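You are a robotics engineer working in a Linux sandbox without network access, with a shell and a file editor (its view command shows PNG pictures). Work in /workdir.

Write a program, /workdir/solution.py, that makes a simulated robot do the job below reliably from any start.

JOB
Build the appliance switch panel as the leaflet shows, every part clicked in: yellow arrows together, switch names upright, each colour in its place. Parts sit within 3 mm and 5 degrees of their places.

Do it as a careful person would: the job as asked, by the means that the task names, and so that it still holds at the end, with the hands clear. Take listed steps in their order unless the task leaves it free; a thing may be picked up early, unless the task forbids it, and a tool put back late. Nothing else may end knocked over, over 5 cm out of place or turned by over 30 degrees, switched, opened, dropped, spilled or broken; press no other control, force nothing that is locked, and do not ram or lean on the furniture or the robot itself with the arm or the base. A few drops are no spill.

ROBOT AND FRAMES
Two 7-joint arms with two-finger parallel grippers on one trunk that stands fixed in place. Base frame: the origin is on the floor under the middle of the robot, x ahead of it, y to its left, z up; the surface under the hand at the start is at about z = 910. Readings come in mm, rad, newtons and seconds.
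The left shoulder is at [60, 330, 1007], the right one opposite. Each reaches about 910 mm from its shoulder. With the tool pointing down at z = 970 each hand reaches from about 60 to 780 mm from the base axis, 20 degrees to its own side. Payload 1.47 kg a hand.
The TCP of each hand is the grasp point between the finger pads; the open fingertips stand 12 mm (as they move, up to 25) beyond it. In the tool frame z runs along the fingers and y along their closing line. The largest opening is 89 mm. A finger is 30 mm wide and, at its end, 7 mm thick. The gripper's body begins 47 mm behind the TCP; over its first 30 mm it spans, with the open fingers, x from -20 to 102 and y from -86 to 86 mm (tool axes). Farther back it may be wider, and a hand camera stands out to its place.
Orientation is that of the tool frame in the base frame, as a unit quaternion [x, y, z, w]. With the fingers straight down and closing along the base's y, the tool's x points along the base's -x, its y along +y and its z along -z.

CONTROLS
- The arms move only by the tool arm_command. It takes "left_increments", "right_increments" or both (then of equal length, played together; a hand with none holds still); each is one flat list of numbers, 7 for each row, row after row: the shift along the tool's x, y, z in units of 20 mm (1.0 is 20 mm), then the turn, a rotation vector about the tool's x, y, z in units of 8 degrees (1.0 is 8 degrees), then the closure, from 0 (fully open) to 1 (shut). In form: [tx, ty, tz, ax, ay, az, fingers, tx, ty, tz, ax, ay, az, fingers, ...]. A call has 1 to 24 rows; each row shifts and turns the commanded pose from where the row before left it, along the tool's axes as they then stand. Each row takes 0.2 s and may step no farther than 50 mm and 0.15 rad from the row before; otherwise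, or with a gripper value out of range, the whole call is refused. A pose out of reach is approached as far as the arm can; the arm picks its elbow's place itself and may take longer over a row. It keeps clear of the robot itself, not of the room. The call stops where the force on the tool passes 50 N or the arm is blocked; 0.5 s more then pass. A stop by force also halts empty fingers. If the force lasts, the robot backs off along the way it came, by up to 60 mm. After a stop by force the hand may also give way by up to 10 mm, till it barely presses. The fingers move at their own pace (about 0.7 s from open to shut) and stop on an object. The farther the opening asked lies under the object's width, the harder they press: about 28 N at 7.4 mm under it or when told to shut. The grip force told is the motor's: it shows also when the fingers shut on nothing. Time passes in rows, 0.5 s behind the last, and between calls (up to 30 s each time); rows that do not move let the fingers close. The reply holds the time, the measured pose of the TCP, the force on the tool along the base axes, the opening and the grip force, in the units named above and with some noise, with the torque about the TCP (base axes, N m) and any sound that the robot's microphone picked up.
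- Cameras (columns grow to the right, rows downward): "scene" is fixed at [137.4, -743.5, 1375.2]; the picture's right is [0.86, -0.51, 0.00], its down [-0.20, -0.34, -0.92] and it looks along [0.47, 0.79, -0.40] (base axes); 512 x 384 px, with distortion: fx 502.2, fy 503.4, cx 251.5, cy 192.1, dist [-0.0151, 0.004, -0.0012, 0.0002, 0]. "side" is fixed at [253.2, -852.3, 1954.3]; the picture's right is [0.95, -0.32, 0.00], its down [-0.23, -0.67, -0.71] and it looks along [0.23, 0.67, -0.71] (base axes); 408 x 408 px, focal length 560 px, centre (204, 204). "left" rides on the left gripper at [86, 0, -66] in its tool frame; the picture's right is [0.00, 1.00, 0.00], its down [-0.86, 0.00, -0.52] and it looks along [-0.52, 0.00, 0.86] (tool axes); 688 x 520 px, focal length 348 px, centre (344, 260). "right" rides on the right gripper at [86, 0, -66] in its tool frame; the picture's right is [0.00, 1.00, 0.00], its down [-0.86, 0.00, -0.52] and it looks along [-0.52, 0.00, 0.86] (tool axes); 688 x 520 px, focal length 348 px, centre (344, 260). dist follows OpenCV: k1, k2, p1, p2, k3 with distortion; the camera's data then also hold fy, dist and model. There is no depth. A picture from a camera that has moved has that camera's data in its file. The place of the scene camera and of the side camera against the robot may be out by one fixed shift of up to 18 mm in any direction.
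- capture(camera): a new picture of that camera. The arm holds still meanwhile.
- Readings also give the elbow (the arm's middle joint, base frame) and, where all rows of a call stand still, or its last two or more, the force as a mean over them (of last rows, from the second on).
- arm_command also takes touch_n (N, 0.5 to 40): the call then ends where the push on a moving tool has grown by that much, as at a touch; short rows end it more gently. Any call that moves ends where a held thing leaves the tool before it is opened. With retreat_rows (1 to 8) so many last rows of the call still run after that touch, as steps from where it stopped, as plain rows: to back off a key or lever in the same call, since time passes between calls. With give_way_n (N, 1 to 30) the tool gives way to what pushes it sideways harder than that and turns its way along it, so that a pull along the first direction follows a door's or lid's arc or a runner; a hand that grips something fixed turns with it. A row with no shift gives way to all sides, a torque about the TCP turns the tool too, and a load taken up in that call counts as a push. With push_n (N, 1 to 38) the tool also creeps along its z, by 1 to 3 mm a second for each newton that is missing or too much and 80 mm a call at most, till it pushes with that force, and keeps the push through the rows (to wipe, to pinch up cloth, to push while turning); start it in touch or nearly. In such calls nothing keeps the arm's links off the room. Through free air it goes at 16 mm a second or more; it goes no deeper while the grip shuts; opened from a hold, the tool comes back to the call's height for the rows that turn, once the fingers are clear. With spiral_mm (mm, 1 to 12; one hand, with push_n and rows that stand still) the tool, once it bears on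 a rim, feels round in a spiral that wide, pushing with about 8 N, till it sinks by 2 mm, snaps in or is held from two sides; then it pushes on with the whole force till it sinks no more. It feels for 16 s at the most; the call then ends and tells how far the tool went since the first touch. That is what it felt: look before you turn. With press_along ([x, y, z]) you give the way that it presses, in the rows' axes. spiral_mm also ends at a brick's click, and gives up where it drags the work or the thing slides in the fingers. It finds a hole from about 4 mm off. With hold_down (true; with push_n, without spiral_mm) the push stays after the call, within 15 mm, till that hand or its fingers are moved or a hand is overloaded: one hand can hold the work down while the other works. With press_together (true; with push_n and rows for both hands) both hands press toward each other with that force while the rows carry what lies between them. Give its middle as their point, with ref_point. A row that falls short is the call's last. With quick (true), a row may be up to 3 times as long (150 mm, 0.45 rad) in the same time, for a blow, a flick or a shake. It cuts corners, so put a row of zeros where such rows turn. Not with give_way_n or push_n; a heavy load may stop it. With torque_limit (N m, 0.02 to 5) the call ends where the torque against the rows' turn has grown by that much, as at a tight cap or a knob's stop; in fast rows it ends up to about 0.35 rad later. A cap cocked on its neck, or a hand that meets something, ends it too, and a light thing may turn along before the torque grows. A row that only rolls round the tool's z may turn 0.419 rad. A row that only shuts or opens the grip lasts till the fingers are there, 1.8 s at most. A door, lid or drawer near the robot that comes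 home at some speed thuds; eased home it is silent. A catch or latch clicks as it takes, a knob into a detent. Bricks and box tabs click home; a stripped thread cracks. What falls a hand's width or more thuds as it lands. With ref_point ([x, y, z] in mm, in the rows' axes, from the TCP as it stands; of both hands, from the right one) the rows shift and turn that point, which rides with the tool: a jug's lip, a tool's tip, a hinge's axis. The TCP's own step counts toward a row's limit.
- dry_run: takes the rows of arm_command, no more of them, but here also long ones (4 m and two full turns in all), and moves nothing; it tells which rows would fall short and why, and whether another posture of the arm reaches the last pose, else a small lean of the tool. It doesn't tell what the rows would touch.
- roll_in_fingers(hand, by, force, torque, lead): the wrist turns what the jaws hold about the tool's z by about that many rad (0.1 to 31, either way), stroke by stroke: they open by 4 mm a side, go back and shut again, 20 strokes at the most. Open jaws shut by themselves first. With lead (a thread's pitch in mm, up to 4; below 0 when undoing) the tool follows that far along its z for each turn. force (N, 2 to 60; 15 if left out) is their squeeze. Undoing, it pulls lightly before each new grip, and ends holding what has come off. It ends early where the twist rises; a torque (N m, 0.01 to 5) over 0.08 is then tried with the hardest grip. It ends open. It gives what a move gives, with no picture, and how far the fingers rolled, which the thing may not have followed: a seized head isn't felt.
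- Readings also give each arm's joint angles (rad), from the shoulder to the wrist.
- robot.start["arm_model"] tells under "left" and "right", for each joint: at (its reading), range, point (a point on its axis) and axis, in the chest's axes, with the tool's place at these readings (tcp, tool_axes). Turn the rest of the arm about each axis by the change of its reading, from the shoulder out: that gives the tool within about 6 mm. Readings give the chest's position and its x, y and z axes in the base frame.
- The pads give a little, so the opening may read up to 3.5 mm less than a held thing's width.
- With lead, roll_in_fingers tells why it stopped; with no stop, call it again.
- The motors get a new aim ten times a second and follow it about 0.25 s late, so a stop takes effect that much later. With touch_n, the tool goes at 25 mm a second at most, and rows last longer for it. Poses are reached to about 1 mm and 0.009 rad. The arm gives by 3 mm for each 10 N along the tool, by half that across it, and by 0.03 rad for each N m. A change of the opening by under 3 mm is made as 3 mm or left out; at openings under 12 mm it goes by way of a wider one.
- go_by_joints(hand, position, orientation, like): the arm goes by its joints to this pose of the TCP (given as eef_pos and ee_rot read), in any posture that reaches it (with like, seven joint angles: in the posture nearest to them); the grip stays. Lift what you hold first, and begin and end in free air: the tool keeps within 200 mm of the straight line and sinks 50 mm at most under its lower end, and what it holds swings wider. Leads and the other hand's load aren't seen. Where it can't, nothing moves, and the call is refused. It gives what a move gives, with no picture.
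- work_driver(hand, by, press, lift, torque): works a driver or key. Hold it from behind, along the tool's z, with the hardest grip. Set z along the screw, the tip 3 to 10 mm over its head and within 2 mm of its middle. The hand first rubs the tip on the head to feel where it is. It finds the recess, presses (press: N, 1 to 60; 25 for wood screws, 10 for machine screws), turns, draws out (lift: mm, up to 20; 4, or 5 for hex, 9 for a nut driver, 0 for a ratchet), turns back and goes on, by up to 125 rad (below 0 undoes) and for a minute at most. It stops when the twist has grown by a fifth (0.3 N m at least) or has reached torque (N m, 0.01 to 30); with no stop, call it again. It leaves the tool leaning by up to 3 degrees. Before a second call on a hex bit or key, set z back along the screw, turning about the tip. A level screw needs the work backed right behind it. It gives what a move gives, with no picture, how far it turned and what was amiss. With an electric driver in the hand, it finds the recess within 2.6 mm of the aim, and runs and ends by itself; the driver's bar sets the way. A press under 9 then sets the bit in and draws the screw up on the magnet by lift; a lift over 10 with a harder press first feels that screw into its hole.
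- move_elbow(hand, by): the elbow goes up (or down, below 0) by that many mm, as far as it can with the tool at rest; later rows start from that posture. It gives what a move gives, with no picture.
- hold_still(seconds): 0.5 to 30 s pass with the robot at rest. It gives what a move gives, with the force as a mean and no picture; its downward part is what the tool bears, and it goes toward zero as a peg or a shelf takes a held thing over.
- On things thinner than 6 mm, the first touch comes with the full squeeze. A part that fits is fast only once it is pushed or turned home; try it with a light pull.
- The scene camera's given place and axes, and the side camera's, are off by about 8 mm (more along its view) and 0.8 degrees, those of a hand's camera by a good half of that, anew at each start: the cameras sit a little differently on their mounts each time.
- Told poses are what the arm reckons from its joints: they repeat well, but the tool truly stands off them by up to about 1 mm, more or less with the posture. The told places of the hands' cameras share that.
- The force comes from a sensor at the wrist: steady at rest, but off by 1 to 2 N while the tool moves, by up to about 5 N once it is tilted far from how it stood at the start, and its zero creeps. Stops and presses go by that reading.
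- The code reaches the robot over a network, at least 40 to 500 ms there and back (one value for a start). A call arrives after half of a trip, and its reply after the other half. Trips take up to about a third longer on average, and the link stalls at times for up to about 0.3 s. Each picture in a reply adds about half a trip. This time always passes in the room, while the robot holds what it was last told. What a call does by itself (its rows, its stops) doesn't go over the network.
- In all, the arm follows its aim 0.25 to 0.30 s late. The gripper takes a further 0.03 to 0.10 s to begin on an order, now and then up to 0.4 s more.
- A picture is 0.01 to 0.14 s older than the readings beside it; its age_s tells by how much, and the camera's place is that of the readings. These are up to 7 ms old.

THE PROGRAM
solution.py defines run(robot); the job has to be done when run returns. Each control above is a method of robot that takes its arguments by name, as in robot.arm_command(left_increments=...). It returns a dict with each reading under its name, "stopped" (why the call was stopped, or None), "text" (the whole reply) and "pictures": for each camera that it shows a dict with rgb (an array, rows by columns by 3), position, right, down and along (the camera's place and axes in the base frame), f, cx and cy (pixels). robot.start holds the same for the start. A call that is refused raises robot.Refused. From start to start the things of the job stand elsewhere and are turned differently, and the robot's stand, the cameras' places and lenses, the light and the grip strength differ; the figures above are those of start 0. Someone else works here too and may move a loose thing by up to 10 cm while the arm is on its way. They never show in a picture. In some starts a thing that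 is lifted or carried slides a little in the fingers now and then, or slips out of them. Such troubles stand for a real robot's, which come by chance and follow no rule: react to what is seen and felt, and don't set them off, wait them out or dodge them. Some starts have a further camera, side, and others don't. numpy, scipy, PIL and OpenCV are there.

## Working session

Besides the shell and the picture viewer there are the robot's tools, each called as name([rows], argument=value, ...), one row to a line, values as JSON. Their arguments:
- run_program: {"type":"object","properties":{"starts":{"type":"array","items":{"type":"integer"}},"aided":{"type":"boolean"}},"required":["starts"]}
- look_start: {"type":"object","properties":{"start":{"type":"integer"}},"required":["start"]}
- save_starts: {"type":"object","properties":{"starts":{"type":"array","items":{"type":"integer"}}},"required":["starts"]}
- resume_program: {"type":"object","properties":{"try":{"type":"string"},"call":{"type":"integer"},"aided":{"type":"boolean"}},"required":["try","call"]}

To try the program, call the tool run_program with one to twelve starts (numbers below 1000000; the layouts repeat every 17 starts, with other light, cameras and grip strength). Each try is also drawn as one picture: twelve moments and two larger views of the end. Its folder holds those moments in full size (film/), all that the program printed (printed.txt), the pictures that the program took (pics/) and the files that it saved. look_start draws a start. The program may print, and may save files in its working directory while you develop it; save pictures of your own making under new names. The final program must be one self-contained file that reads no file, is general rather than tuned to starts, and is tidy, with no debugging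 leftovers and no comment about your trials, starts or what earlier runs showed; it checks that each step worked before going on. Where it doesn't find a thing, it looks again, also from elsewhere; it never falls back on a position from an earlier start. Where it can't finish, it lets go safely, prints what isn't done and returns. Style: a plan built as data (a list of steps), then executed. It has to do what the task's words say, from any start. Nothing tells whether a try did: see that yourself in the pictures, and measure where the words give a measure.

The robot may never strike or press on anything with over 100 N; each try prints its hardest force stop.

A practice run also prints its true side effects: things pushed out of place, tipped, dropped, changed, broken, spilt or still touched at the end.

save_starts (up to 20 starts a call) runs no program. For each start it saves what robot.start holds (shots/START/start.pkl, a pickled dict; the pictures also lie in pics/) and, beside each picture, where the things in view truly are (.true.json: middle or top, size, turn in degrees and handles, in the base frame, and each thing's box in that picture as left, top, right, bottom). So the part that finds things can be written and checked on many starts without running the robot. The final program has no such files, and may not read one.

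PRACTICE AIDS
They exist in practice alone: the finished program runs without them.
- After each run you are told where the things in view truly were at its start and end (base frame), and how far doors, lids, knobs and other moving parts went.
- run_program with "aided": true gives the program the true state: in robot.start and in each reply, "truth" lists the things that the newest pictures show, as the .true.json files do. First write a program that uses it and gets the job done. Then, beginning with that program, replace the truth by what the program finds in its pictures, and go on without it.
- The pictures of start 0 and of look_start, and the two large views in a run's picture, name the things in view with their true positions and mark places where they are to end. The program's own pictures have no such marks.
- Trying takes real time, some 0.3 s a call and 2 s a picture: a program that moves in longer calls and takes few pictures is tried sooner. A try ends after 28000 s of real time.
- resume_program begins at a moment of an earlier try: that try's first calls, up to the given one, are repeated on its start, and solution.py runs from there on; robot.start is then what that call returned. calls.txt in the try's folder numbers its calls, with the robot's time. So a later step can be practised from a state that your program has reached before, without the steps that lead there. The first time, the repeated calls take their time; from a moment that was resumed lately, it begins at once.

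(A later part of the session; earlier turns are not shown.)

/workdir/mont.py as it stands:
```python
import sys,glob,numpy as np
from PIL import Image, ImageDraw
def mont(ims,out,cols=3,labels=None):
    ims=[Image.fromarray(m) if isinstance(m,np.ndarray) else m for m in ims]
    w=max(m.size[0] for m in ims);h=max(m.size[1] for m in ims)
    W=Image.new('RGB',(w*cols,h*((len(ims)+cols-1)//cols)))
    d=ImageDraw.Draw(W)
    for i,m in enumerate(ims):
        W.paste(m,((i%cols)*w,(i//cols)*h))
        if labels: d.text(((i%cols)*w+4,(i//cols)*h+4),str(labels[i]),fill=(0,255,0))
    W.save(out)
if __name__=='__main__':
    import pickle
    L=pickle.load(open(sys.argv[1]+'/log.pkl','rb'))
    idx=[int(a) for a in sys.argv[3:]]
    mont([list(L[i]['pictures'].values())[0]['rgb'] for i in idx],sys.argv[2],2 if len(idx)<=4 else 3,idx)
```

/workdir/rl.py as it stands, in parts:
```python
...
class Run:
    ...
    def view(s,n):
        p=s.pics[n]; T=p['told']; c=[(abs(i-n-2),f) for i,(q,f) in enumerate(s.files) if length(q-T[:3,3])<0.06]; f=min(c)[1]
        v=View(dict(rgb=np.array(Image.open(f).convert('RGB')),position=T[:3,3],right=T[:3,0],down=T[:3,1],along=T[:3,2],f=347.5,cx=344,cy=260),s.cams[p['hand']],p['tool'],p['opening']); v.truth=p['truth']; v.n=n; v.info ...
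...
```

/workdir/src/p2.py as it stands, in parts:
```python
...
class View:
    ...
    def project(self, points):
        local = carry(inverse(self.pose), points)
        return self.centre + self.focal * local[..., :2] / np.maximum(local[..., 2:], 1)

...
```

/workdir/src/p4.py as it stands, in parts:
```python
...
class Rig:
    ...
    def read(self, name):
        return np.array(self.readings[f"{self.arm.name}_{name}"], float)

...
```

```bash
cd /workdir && for s in 61 62 63 60; do echo == $s; grep -B1 -A1 'spiral' runs/028_start$s/dbg.txt | grep -v '^--' | cut -c1-150; grep '  panel' runs/028_start$s/dbg.txt | awk -F'[][]' '{printf "[%s] ",$2} END{print ""}'; done; grep -v PIC runs/028_start62/dbg.txt | awk '/c69[5-9] /{f=1} f{print} /c70[7-9] /{exit}' | cut -c1-200; grep -h REFUSED -A2 runs/028_start{59,60}/dbg.txt | cut -c1-220
```

```text
== 61
 234     c86 l arm 10 {'push_n': 5} [ 518.2   14.9 1017.1] F [ 0.2 -0.6  3.2] o 32.5   
 263     c87 l arm 2 {'push_n': 10, 'spiral_mm': 4} [ 520.2   20.3 1014.4] F [-7.4  1.9  8.5] o 32.8  ['the left tool went since the first touch: [2.1
 266     c88 l arm 5 {'push_n': 8} [ 520.1   20.4 1014.5] F [-3.7  0.2  6.8] o 32.8   
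1657     c607 r arm 15 {'push_n': 5} [ 492.5  -10.3 1054.6] F [-2.5 -0.8  5.1] o 26.0   
1690     c608 r arm 2 {'push_n': 10, 'spiral_mm': 4} [ 493.7  -14.2 1049.2] F [ 8.2 -1.3  8.8] o 26.0  ['the right tool went since the first touch: [1
1693     c609 r arm 5 {'push_n': 8} [ 493.8  -14.1 1049.2] F [ 4.7 -1.8  8. ] o 26.0   
1887     c688 r arm 15 {'push_n': 5} [ 520.8  -16.3 1057.3] F [3.1 0.9 4.7] o 26.0   
1925     c689 r arm 2 {'push_n': 10, 'spiral_mm': 4} [ 520.9   -8.7 1050.9] F [-8.1  1.6  8.5] o 26.0  ['the right tool went since the first touch: [-
1930     c690 r arm 5 {'push_n': 8} [ 520.8   -8.8 1050.9] F [-6.   2.5  8.1] o 26.0   
2107     c750 r arm 15 {'push_n': 5} [ 544.1  -12.1 1054.2] F [ 1.8 -0.7  4.4] o 26.0   
2140     c751 r arm 2 {'push_n': 10, 'spiral_mm': 4} [ 541.7  -19.4 1048.8] F [ 5.3 -3.1  9.3] o 26.0  ['the right tool went since the first touch: [-
2144     c752 r arm 5 {'push_n': 8} [ 541.7  -19.3 1048.8] F [ 4.2 -2.9  8.1] o 26.0   
[ 1.7  4.7 -0.2 -0.1  0.1 -4.5] [ 0.6 -0.2  0.1 -0.1  0.  -0.2] [ 0.6  0.7 -0.2 -0.1  0.   0.2] [-0.1 -0.5  0.3  0.   0.  -0.3] [ 0.3 -0.3 -0.1  0.1 -0.1  0.5] [-0.   0.2  0.2  0.1 -0.1 -0.2] [-0.2  0.1  0.1  0.1  0.1  0.1] [ 0.4  0.  -0.4 -0.  -0.1 -0. ] [ 1.6 -3.2  0.1 -0.   0.1  0.4] [-1.8  6.3 -0.  -0.  -0.1 -0.1] 
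== 62
2131     c884 l arm 15 {'push_n': 5} [ 487.9   85.2 1053.3] F [-0.5 -0.9  5.2] o 26.0   
2159     c885 l arm 2 {'push_n': 10, 'spiral_mm': 4} [ 490.6   95.3 1048.2] F [-4.6  2.3  8.3] o 26.0  ['the left tool went since the first touch: [2.
2162     c886 l arm 5 {'push_n': 8} [ 490.4   95.3 1048.2] F [-2.2 -0.4  8.1] o 26.0   
2413     c996 l arm 15 {'push_n': 5} [ 490.8   72.2 1058.9] F [-0.7  1.1  3.7] o 26.0   
2427     c997 l arm 2 {'push_n': 10, 'spiral_mm': 4} [ 489.7   76.  1050.5] F [-0.1  0.9  0.6] o 26.0 left hand): it sank and bears again, or is held 
2430     c998 l arm 5 {'push_n': 8} [ 489.7   75.9 1050.5] F [-2.1  2.1  7. ] o 26.0   
2536     c1046 l arm 15 {'push_n': 5} [ 491.7   48.2 1053.5] F [-1.5  1.5  4.7] o 26.0   
2565     c1047 l arm 2 {'push_n': 10, 'spiral_mm': 4} [ 497.2   54.9 1047.8] F [-5.   5.1  8.6] o 26.0  ['the left tool went since the first touch: [5
2568     c1048 l arm 5 {'push_n': 8} [ 497.1   54.9 1047.8] F [-3.6  3.7  8.1] o 26.0   
[-0.7  0.1 -0.3  0.1  0.   0. ] [ 0.2 -0.3  0.1  0.1  0.   0. ] [ 0.2 -0.3  0.3 -0.  -0.1 -0.1] [ 0.3 -0.2  0.1 -0.  -0.1 -0.2] [ 0.1 -0.   0.1 -0.1 -0.   0.3] [-0.3 -0.6  0.1 -0.   0.   0.3] [-0.5 -0.4  0.2  0.  -0.  -0.1] [-0.1 -0.3 -0.2  0.  -0.1  0. ] [ 0.9  9.4  0.2  0.2 -0.1 -2.2] [-1.3  0.6  0.1  0.1  0.1 -0.2] 
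== 63
1722     c670 l arm 15 {'push_n': 5} [ 541.9   67.7 1052.7] F [ 0.8 -1.4  4.7] o 26.0   
1749     c671 l arm 2 {'push_n': 10, 'spiral_mm': 4} [ 546.5   76.2 1047.2] F [-7.7  6.1  9.2] o 26.0  ['the left tool went since the first touch: [4.
1753     c672 l arm 5 {'push_n': 8} [ 546.3   76.2 1047.2] F [-3.6  3.7  8.1] o 26.0   
2111     c831 l arm 15 {'push_n': 5} [ 546.2   52.4 1053. ] F [-0.2  1.2  5. ] o 26.0   
2154     c832 l arm 2 {'push_n': 10, 'spiral_mm': 4} [ 551.2   60.3 1047.6] F [-6.3  5.7  8.1] o 26.0  ['the left tool went since the first touch: [5.
2158     c833 l arm 5 {'push_n': 8} [ 551.1   60.4 1047.6] F [-4.   3.1  8.4] o 26.0   
2338     c908 l arm 15 {'push_n': 5} [ 549.9   35.6 1053.4] F [-0.3  2.3  5.3] o 26.0   
2368     c909 l arm 2 {'push_n': 10, 'spiral_mm': 4} [ 551.4   30.4 1048.2] F [6.2 4.2 7. ] o 26.0  ['the left tool went since the first touch: [1.5, 
2371     c910 l arm 5 {'push_n': 8} [ 551.4   30.4 1048.2] F [4.8 4.  7.1] o 26.0   
[-0.7  0.4 -0.2  0.1  0.   0. ] [ 0.2 -0.3  0.2  0.1  0.  -0.1] [-0.1 -0.2  0.1  0.  -0.   0. ] [ 0.5 -0.3 -0.2 -0.1 -0.1 -0.2] [-0.6  0.2 -0.  -0.  -0.   0.1] [-0.2 -0.8  0.3  0.  -0.   0.3] [ 1.2 -0.6 -0.1  0.2 -0.  -0.1] [-1.   0.5 -0.1 -0.1 -0.1 -0.1] [-0.3  0.1 -0.5  0.1  0.1  0. ] [ 3.9  6.4  0.1 -0.1 -0.1 -1.6] 
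== 60
 221     c95 l arm 10 {'push_n': 5} [ 515.6  -52.9 1016.9] F [-0.9  0.   4.1] o 32.3   
 252     c96 l arm 2 {'push_n': 10, 'spiral_mm': 4} [ 516.5  -53.  1013.9] F [0.  4.3 6.7] o 32.6  ['the left tool went since the first touch: [0.7, 0
 254     c97 l arm 5 {'push_n': 8} [ 516.2  -53.2 1013.6] F [0.7 2.1 7.5] o 32.6   
2198     c938 r arm 15 {'push_n': 5} [ 541.2  -20.5 1055.7] F [-1.9 -0.1  4.9] o 25.9   
2208     c939 r arm 2 {'push_n': 10, 'spiral_mm': 4} [ 540.9  -20.2 1048.9] F [-0.2  1.3  1.4] o 25.9 right hand): it sank and bears again, or is held
2212     c940 r arm 5 {'push_n': 8} [ 540.8  -20.3 1048.9] F [-1.4 -0.1  7.5] o 25.9   
2385     c1022 r arm 15 {'push_n': 5} [ 516.4  -18.  1051.2] F [-0.4  1.7  4.9] o 25.9   
2406     c1023 r arm 2 {'push_n': 10, 'spiral_mm': 4} [ 512.   -21.  1043.7] F [0.  0.6 1. ] o 25.9 right hand): it sank and bears again, or is held f
2409     c1024 r arm 5 {'push_n': 8} [ 511.9  -21.  1043.6] F [-1.5 -0.5  7.8] o 25.9   
2516     c1075 r arm 15 {'push_n': 5} [ 487.4  -20.5 1055.7] F [-1.2  0.3  4.7] o 25.9   
2524     c1076 r arm 2 {'push_n': 10, 'spiral_mm': 4} [ 486.1  -20.3 1047.4] F [ 1.4  1.9 -4.1] o 25.9 right hand): it sank and bears again, or is hel
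2527     c1077 r arm 5 {'push_n': 8} [ 486.1  -19.5 1046.9] F [-4.3 -2.5  8.1] o 25.9   
[ 1.8 -0.1 -0.2  0.   0.1  2.6] [-0.1  0.7  0.3  0.1 -0.1  0.2] [-0.4 -0.   0.4  0.1  0.  -0.2] [-0.9 -0.7 -0.5 -0.   0.1 -0. ] [-0.4 -0.4 -0.1 -0.1  0.   0.5] [ 0.6 -0.1 -0.6 -0.   0.1 -0.1] [-0.2  0.  -0.   0.   0.1  0.2] [-0.3 -0.1 -0.4  0.1  0.   0.1] [ 0.5  0.2 -0.  -0.1 -0.1  0.2] [-3.9 -3.7 -0.3 -0.  -0.1 -0.2] 
1739     c695 l go_   [ 318.1 -139.4  989.8] F [ 0.5 -0.2 -1.1] o 26.0   dq 0.03
1740   hold [ 0.2 -0.1 -0.1 -0.1  0.7  0.1] agr 0.97 TRUE brown fuse carrier d[ 0.6  1.2 -0.2] tilt 1/1 yaw -100.2/79.0
1742     c697 l arm 3  [ 318.6 -139.6  956.1] F [ 0.6  0.1 -1.5] o 26.0   
1745     c698 l arm 8 {'touch_n': 2.5} [ 318.7 -140.3  944.8] F [ 0.9  0.  -1. ] o 26.0 left hand): the force on the tool changed by as much as was asked; the c  
1746     c699 l arm 2  [ 318.9 -140.4  944.9] F [ 0.4  0.1 -1.4] o 38.8   
1747     c700 l arm 4  [ 318.2 -139.6  989.8] F [ 0.2  0.  -1.5] o 38.8   
1748 inspect brown fuse carrier
1749     c702 l go_   [ 338.5 -174.2 1050.9] F [ 0.7  0.2 -1.3] o 38.8   dq 0.03
1750     c703 l go_   [ 240.1 -212.2 1064.7] F [ 1.4  1.2 -0.4] o 38.8   dq 0.00
1752     c704 l go_   [ 302.6 -182.5  994.3] F [-1.   0.9 -0.2] o 38.8   dq 0.01
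1754     c705 l arm 2  [ 302.7 -182.4  994.2] F [-1.3  0.8  0.1] o 88.8   
1755   -> brown fuse carrier True red 0.47 [ 315.5 -160.2  924.1] z [-0.04, -0.01, 1.0] agr [81.8  2.8] TRUE brown fuse carrier d[22.5 65.8  7.1] tilt 3/90 yaw -99.5/72.0
1755 ##### Setback: the brown fuse carrier is not where it was.
1755 let_go
1757     c707 l arm 3  [ 302.1 -182.2 1033.8] F [-0.8  0.8 -0.2] o 88.8   
 392 REFUSED go_by_joints was refused: it found no way there; nothing moved
 392     c216 r go_   [ 345.7 -133.6  988.4] F [-1.1  0.  -1.1] o 38.0   dq 1.34
 393     c217 r go_   [ 337.3 -145.4  983.1] F [-1.2 -0.3 -1.2] o 38.0   dq 0.04
--
1718 REFUSED go_by_joints was refused: it found no way there; nothing moved
1718     c785 l go_   [ 257.2 -164.7  982.6] F [0.  0.4 0.2] o 88.8   dq 0.78
1719     c786 l go_   [ 237.1 -169.9  983.6] F [-0.3  0.3  0.2] o 88.8   dq 0.01
1719 REFUSED go_by_joints was refused: it found no way there; nothing moved
1719     c787 l go_   [ 237.1 -169.9  983.6] F [-0.3  0.3  0.2] o 88.8   dq 0.40
1721     c788 l go_   [ 232.6 -173.   986.3] F [0.3 0.4 0.6] o 88.8   dq 0.04
--
1722 REFUSED go_by_joints was refused: it found no way there; nothing moved
1722     c790 l go_   [ 227.8 -176.8  990.6] F [-0.1  0.3  0. ] o 88.8   dq 0.15
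1723     c791 l arm 3  [ 227.1 -177.5  992. ] F [0.  0.9 0.2] o 88.8   
--
1006 REFUSED go_by_joints was refused: it found no way there; nothing moved
1006     c441 l go_   [306.7 166.5 996.9] F [ 0.9  0.3 -0.2] o 38.1   dq 1.11
1008     c442 l go_   [ 311.5  166.2 1006.7] F [0.7 0.  0.1] o 38.1   dq 0.01
--
1951 REFUSED go_by_joints was refused: it found no way there; nothing moved
1951     c851 r go_   [ 549.5 -269.8 1003. ] F [ 0.2  0.6 -1.8] o 26.2   dq 0.80
1954     c852 r go_   [ 551.6 -250.  1053.1] F [ 0.7  0.9 -1.4] o 26.2   dq 0.04
```

```bash
cd /workdir && grep -B12 'fuse module True  \[315.8 160.5' runs/028_start56/dbg.txt | grep PIC; grep -B22 '  box' runs/028_start57/dbg.txt | grep PIC; python3 - <<'E'
from rl import *
R=Run('028_start56')
import re
L=open('runs/028_start56/dbg.txt').read().split('\n'); i=[k for k,l in enumerate(L) if 'fuse module True  [315.8 160.5' in l][0]
ns=[int(l.split()[-1]) for l in L[:i] if 'PIC' in l][-2:]
ims=[]
for n in ns:
    v=R.view(n); c=v.project(np.array([[315.8,160.5,940]]))[0].astype(int)
    ims.append(Image.fromarray(cv2.resize(v.rgb[c[1]-65:c[1]+65,c[0]-86:c[0]+86],None,fx=4,fy=4,interpolation=cv2.INTER_CUBIC)))
ims+=[Image.open(f) for f in sorted(glob.glob('runs/028_start57/ov*box*'))[:4]]
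mont(ims,'v/m.png',3)
E
```

```text
 481     c179 PIC 39
 491     c184 PIC 40
 169     c59 PIC 20
 171     c61 PIC 21
 176     c65 PIC 22
 182     c69 PIC 23
 190     c75 PIC 24
```

View /workdir/v/m.png

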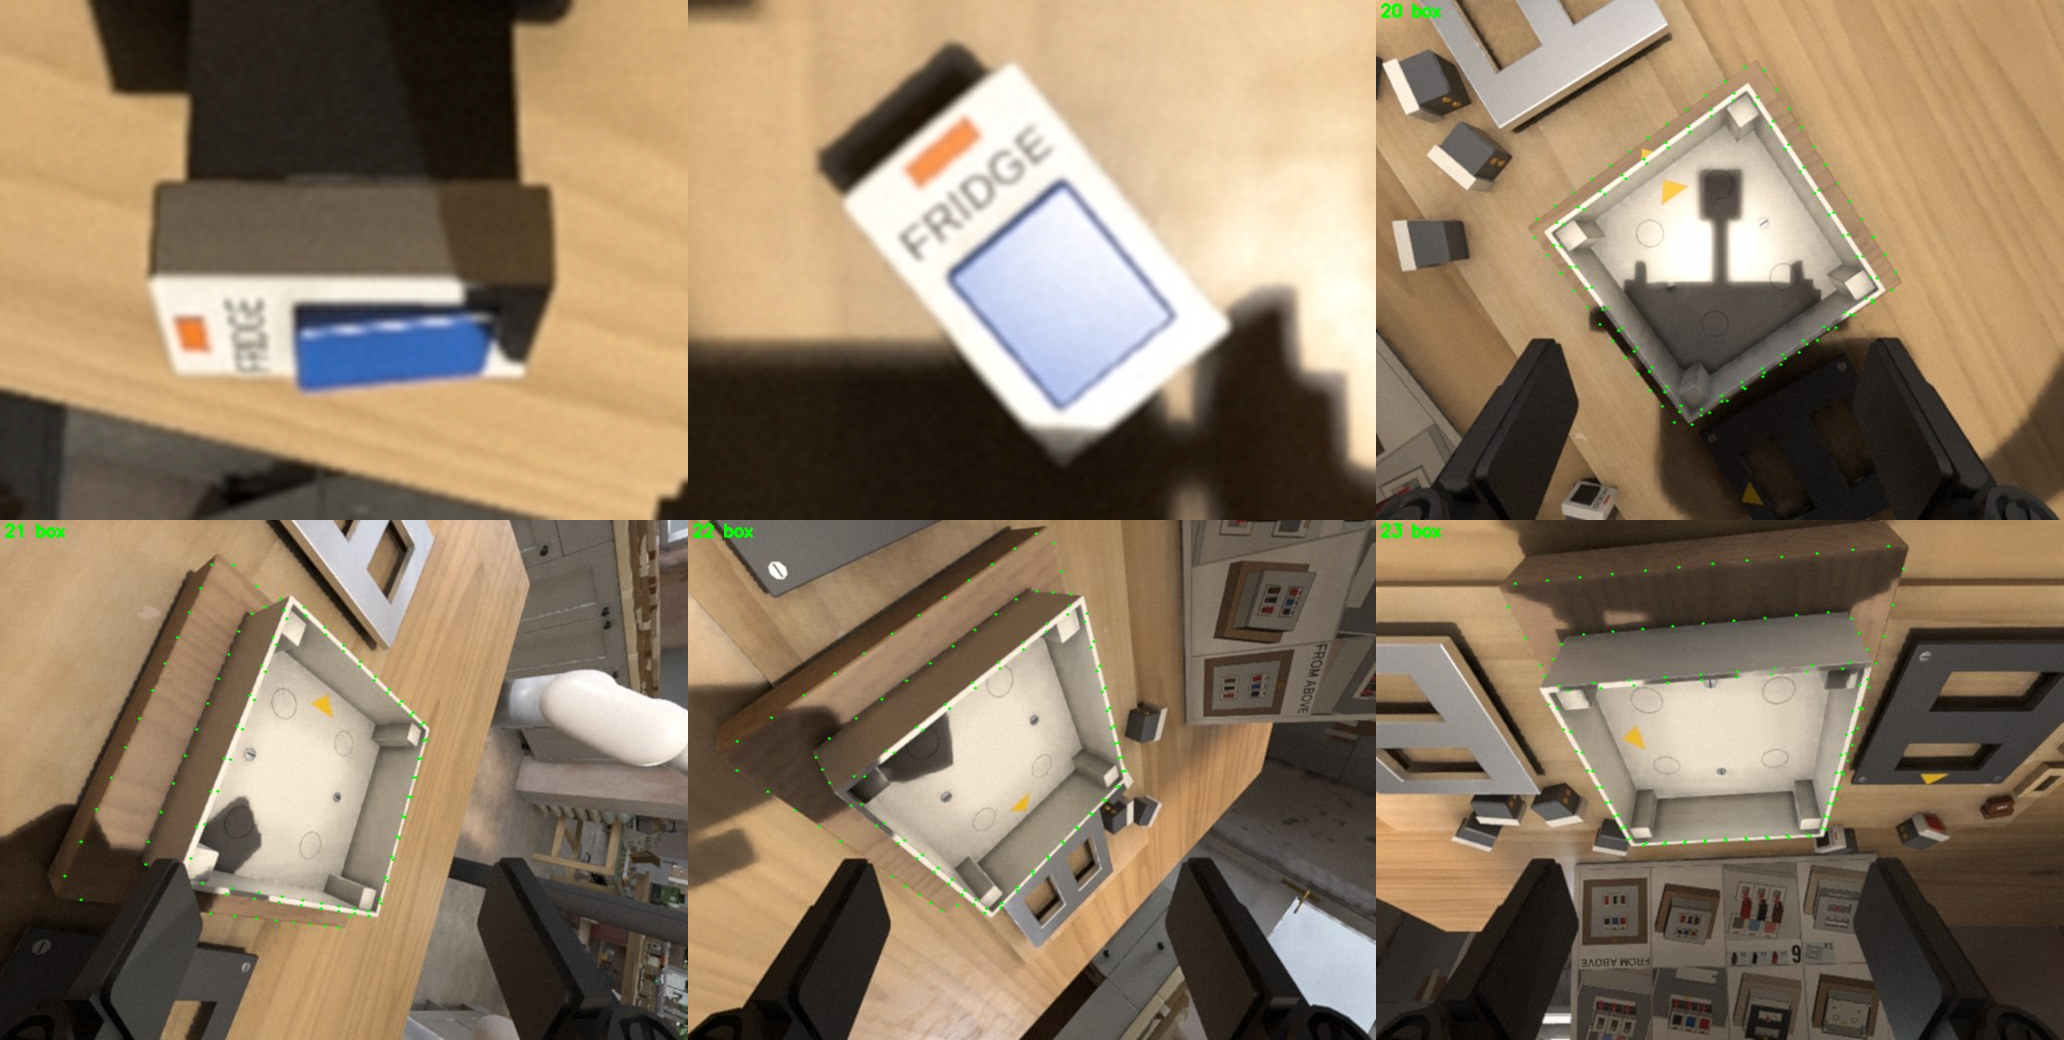

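```bash
cd /workdir; ls; wc -l src/*.py dbg.py solution.py
```

```text
__pycache__
cams8.pkl
col.pkl
dbg.py
e1.py
e2.py
e3.py
e4.py
e5.py
e6.py
e7.py
e8.py
ed.py
geo.py
geo2.py
h0.pkl
h1.pkl
k0.py
kin.py
kin_.py
lib0.py
lib1.py
lib2.py
m.py
mk.sh
mont.py
pics
rl.py
runs
seg.py
shots
solution.py
src
src_v1
src_v2
src_v3
start0
t1.py
t10.py
t11.py
t12.py
t13.py
t14.py
t15.py
t16.py
t17.py
t2.py
t20.py
t21.py
t22.py
t23.py
t3.py
t30.py
t31.py
t32.py
t33.py
t34.py
t35.py
t36.py
t37.py
t38.py
t4.py
t5.py
t6.py
t7.py
t8.py
t9.py
tl.py
u.py
v
x1.py
z1.py
z2.py
   250 src/p1.py
   423 src/p2.py
   293 src/p3.py
   730 src/p4.py
   115 dbg.py
  1811 solution.py
  3622 total
```

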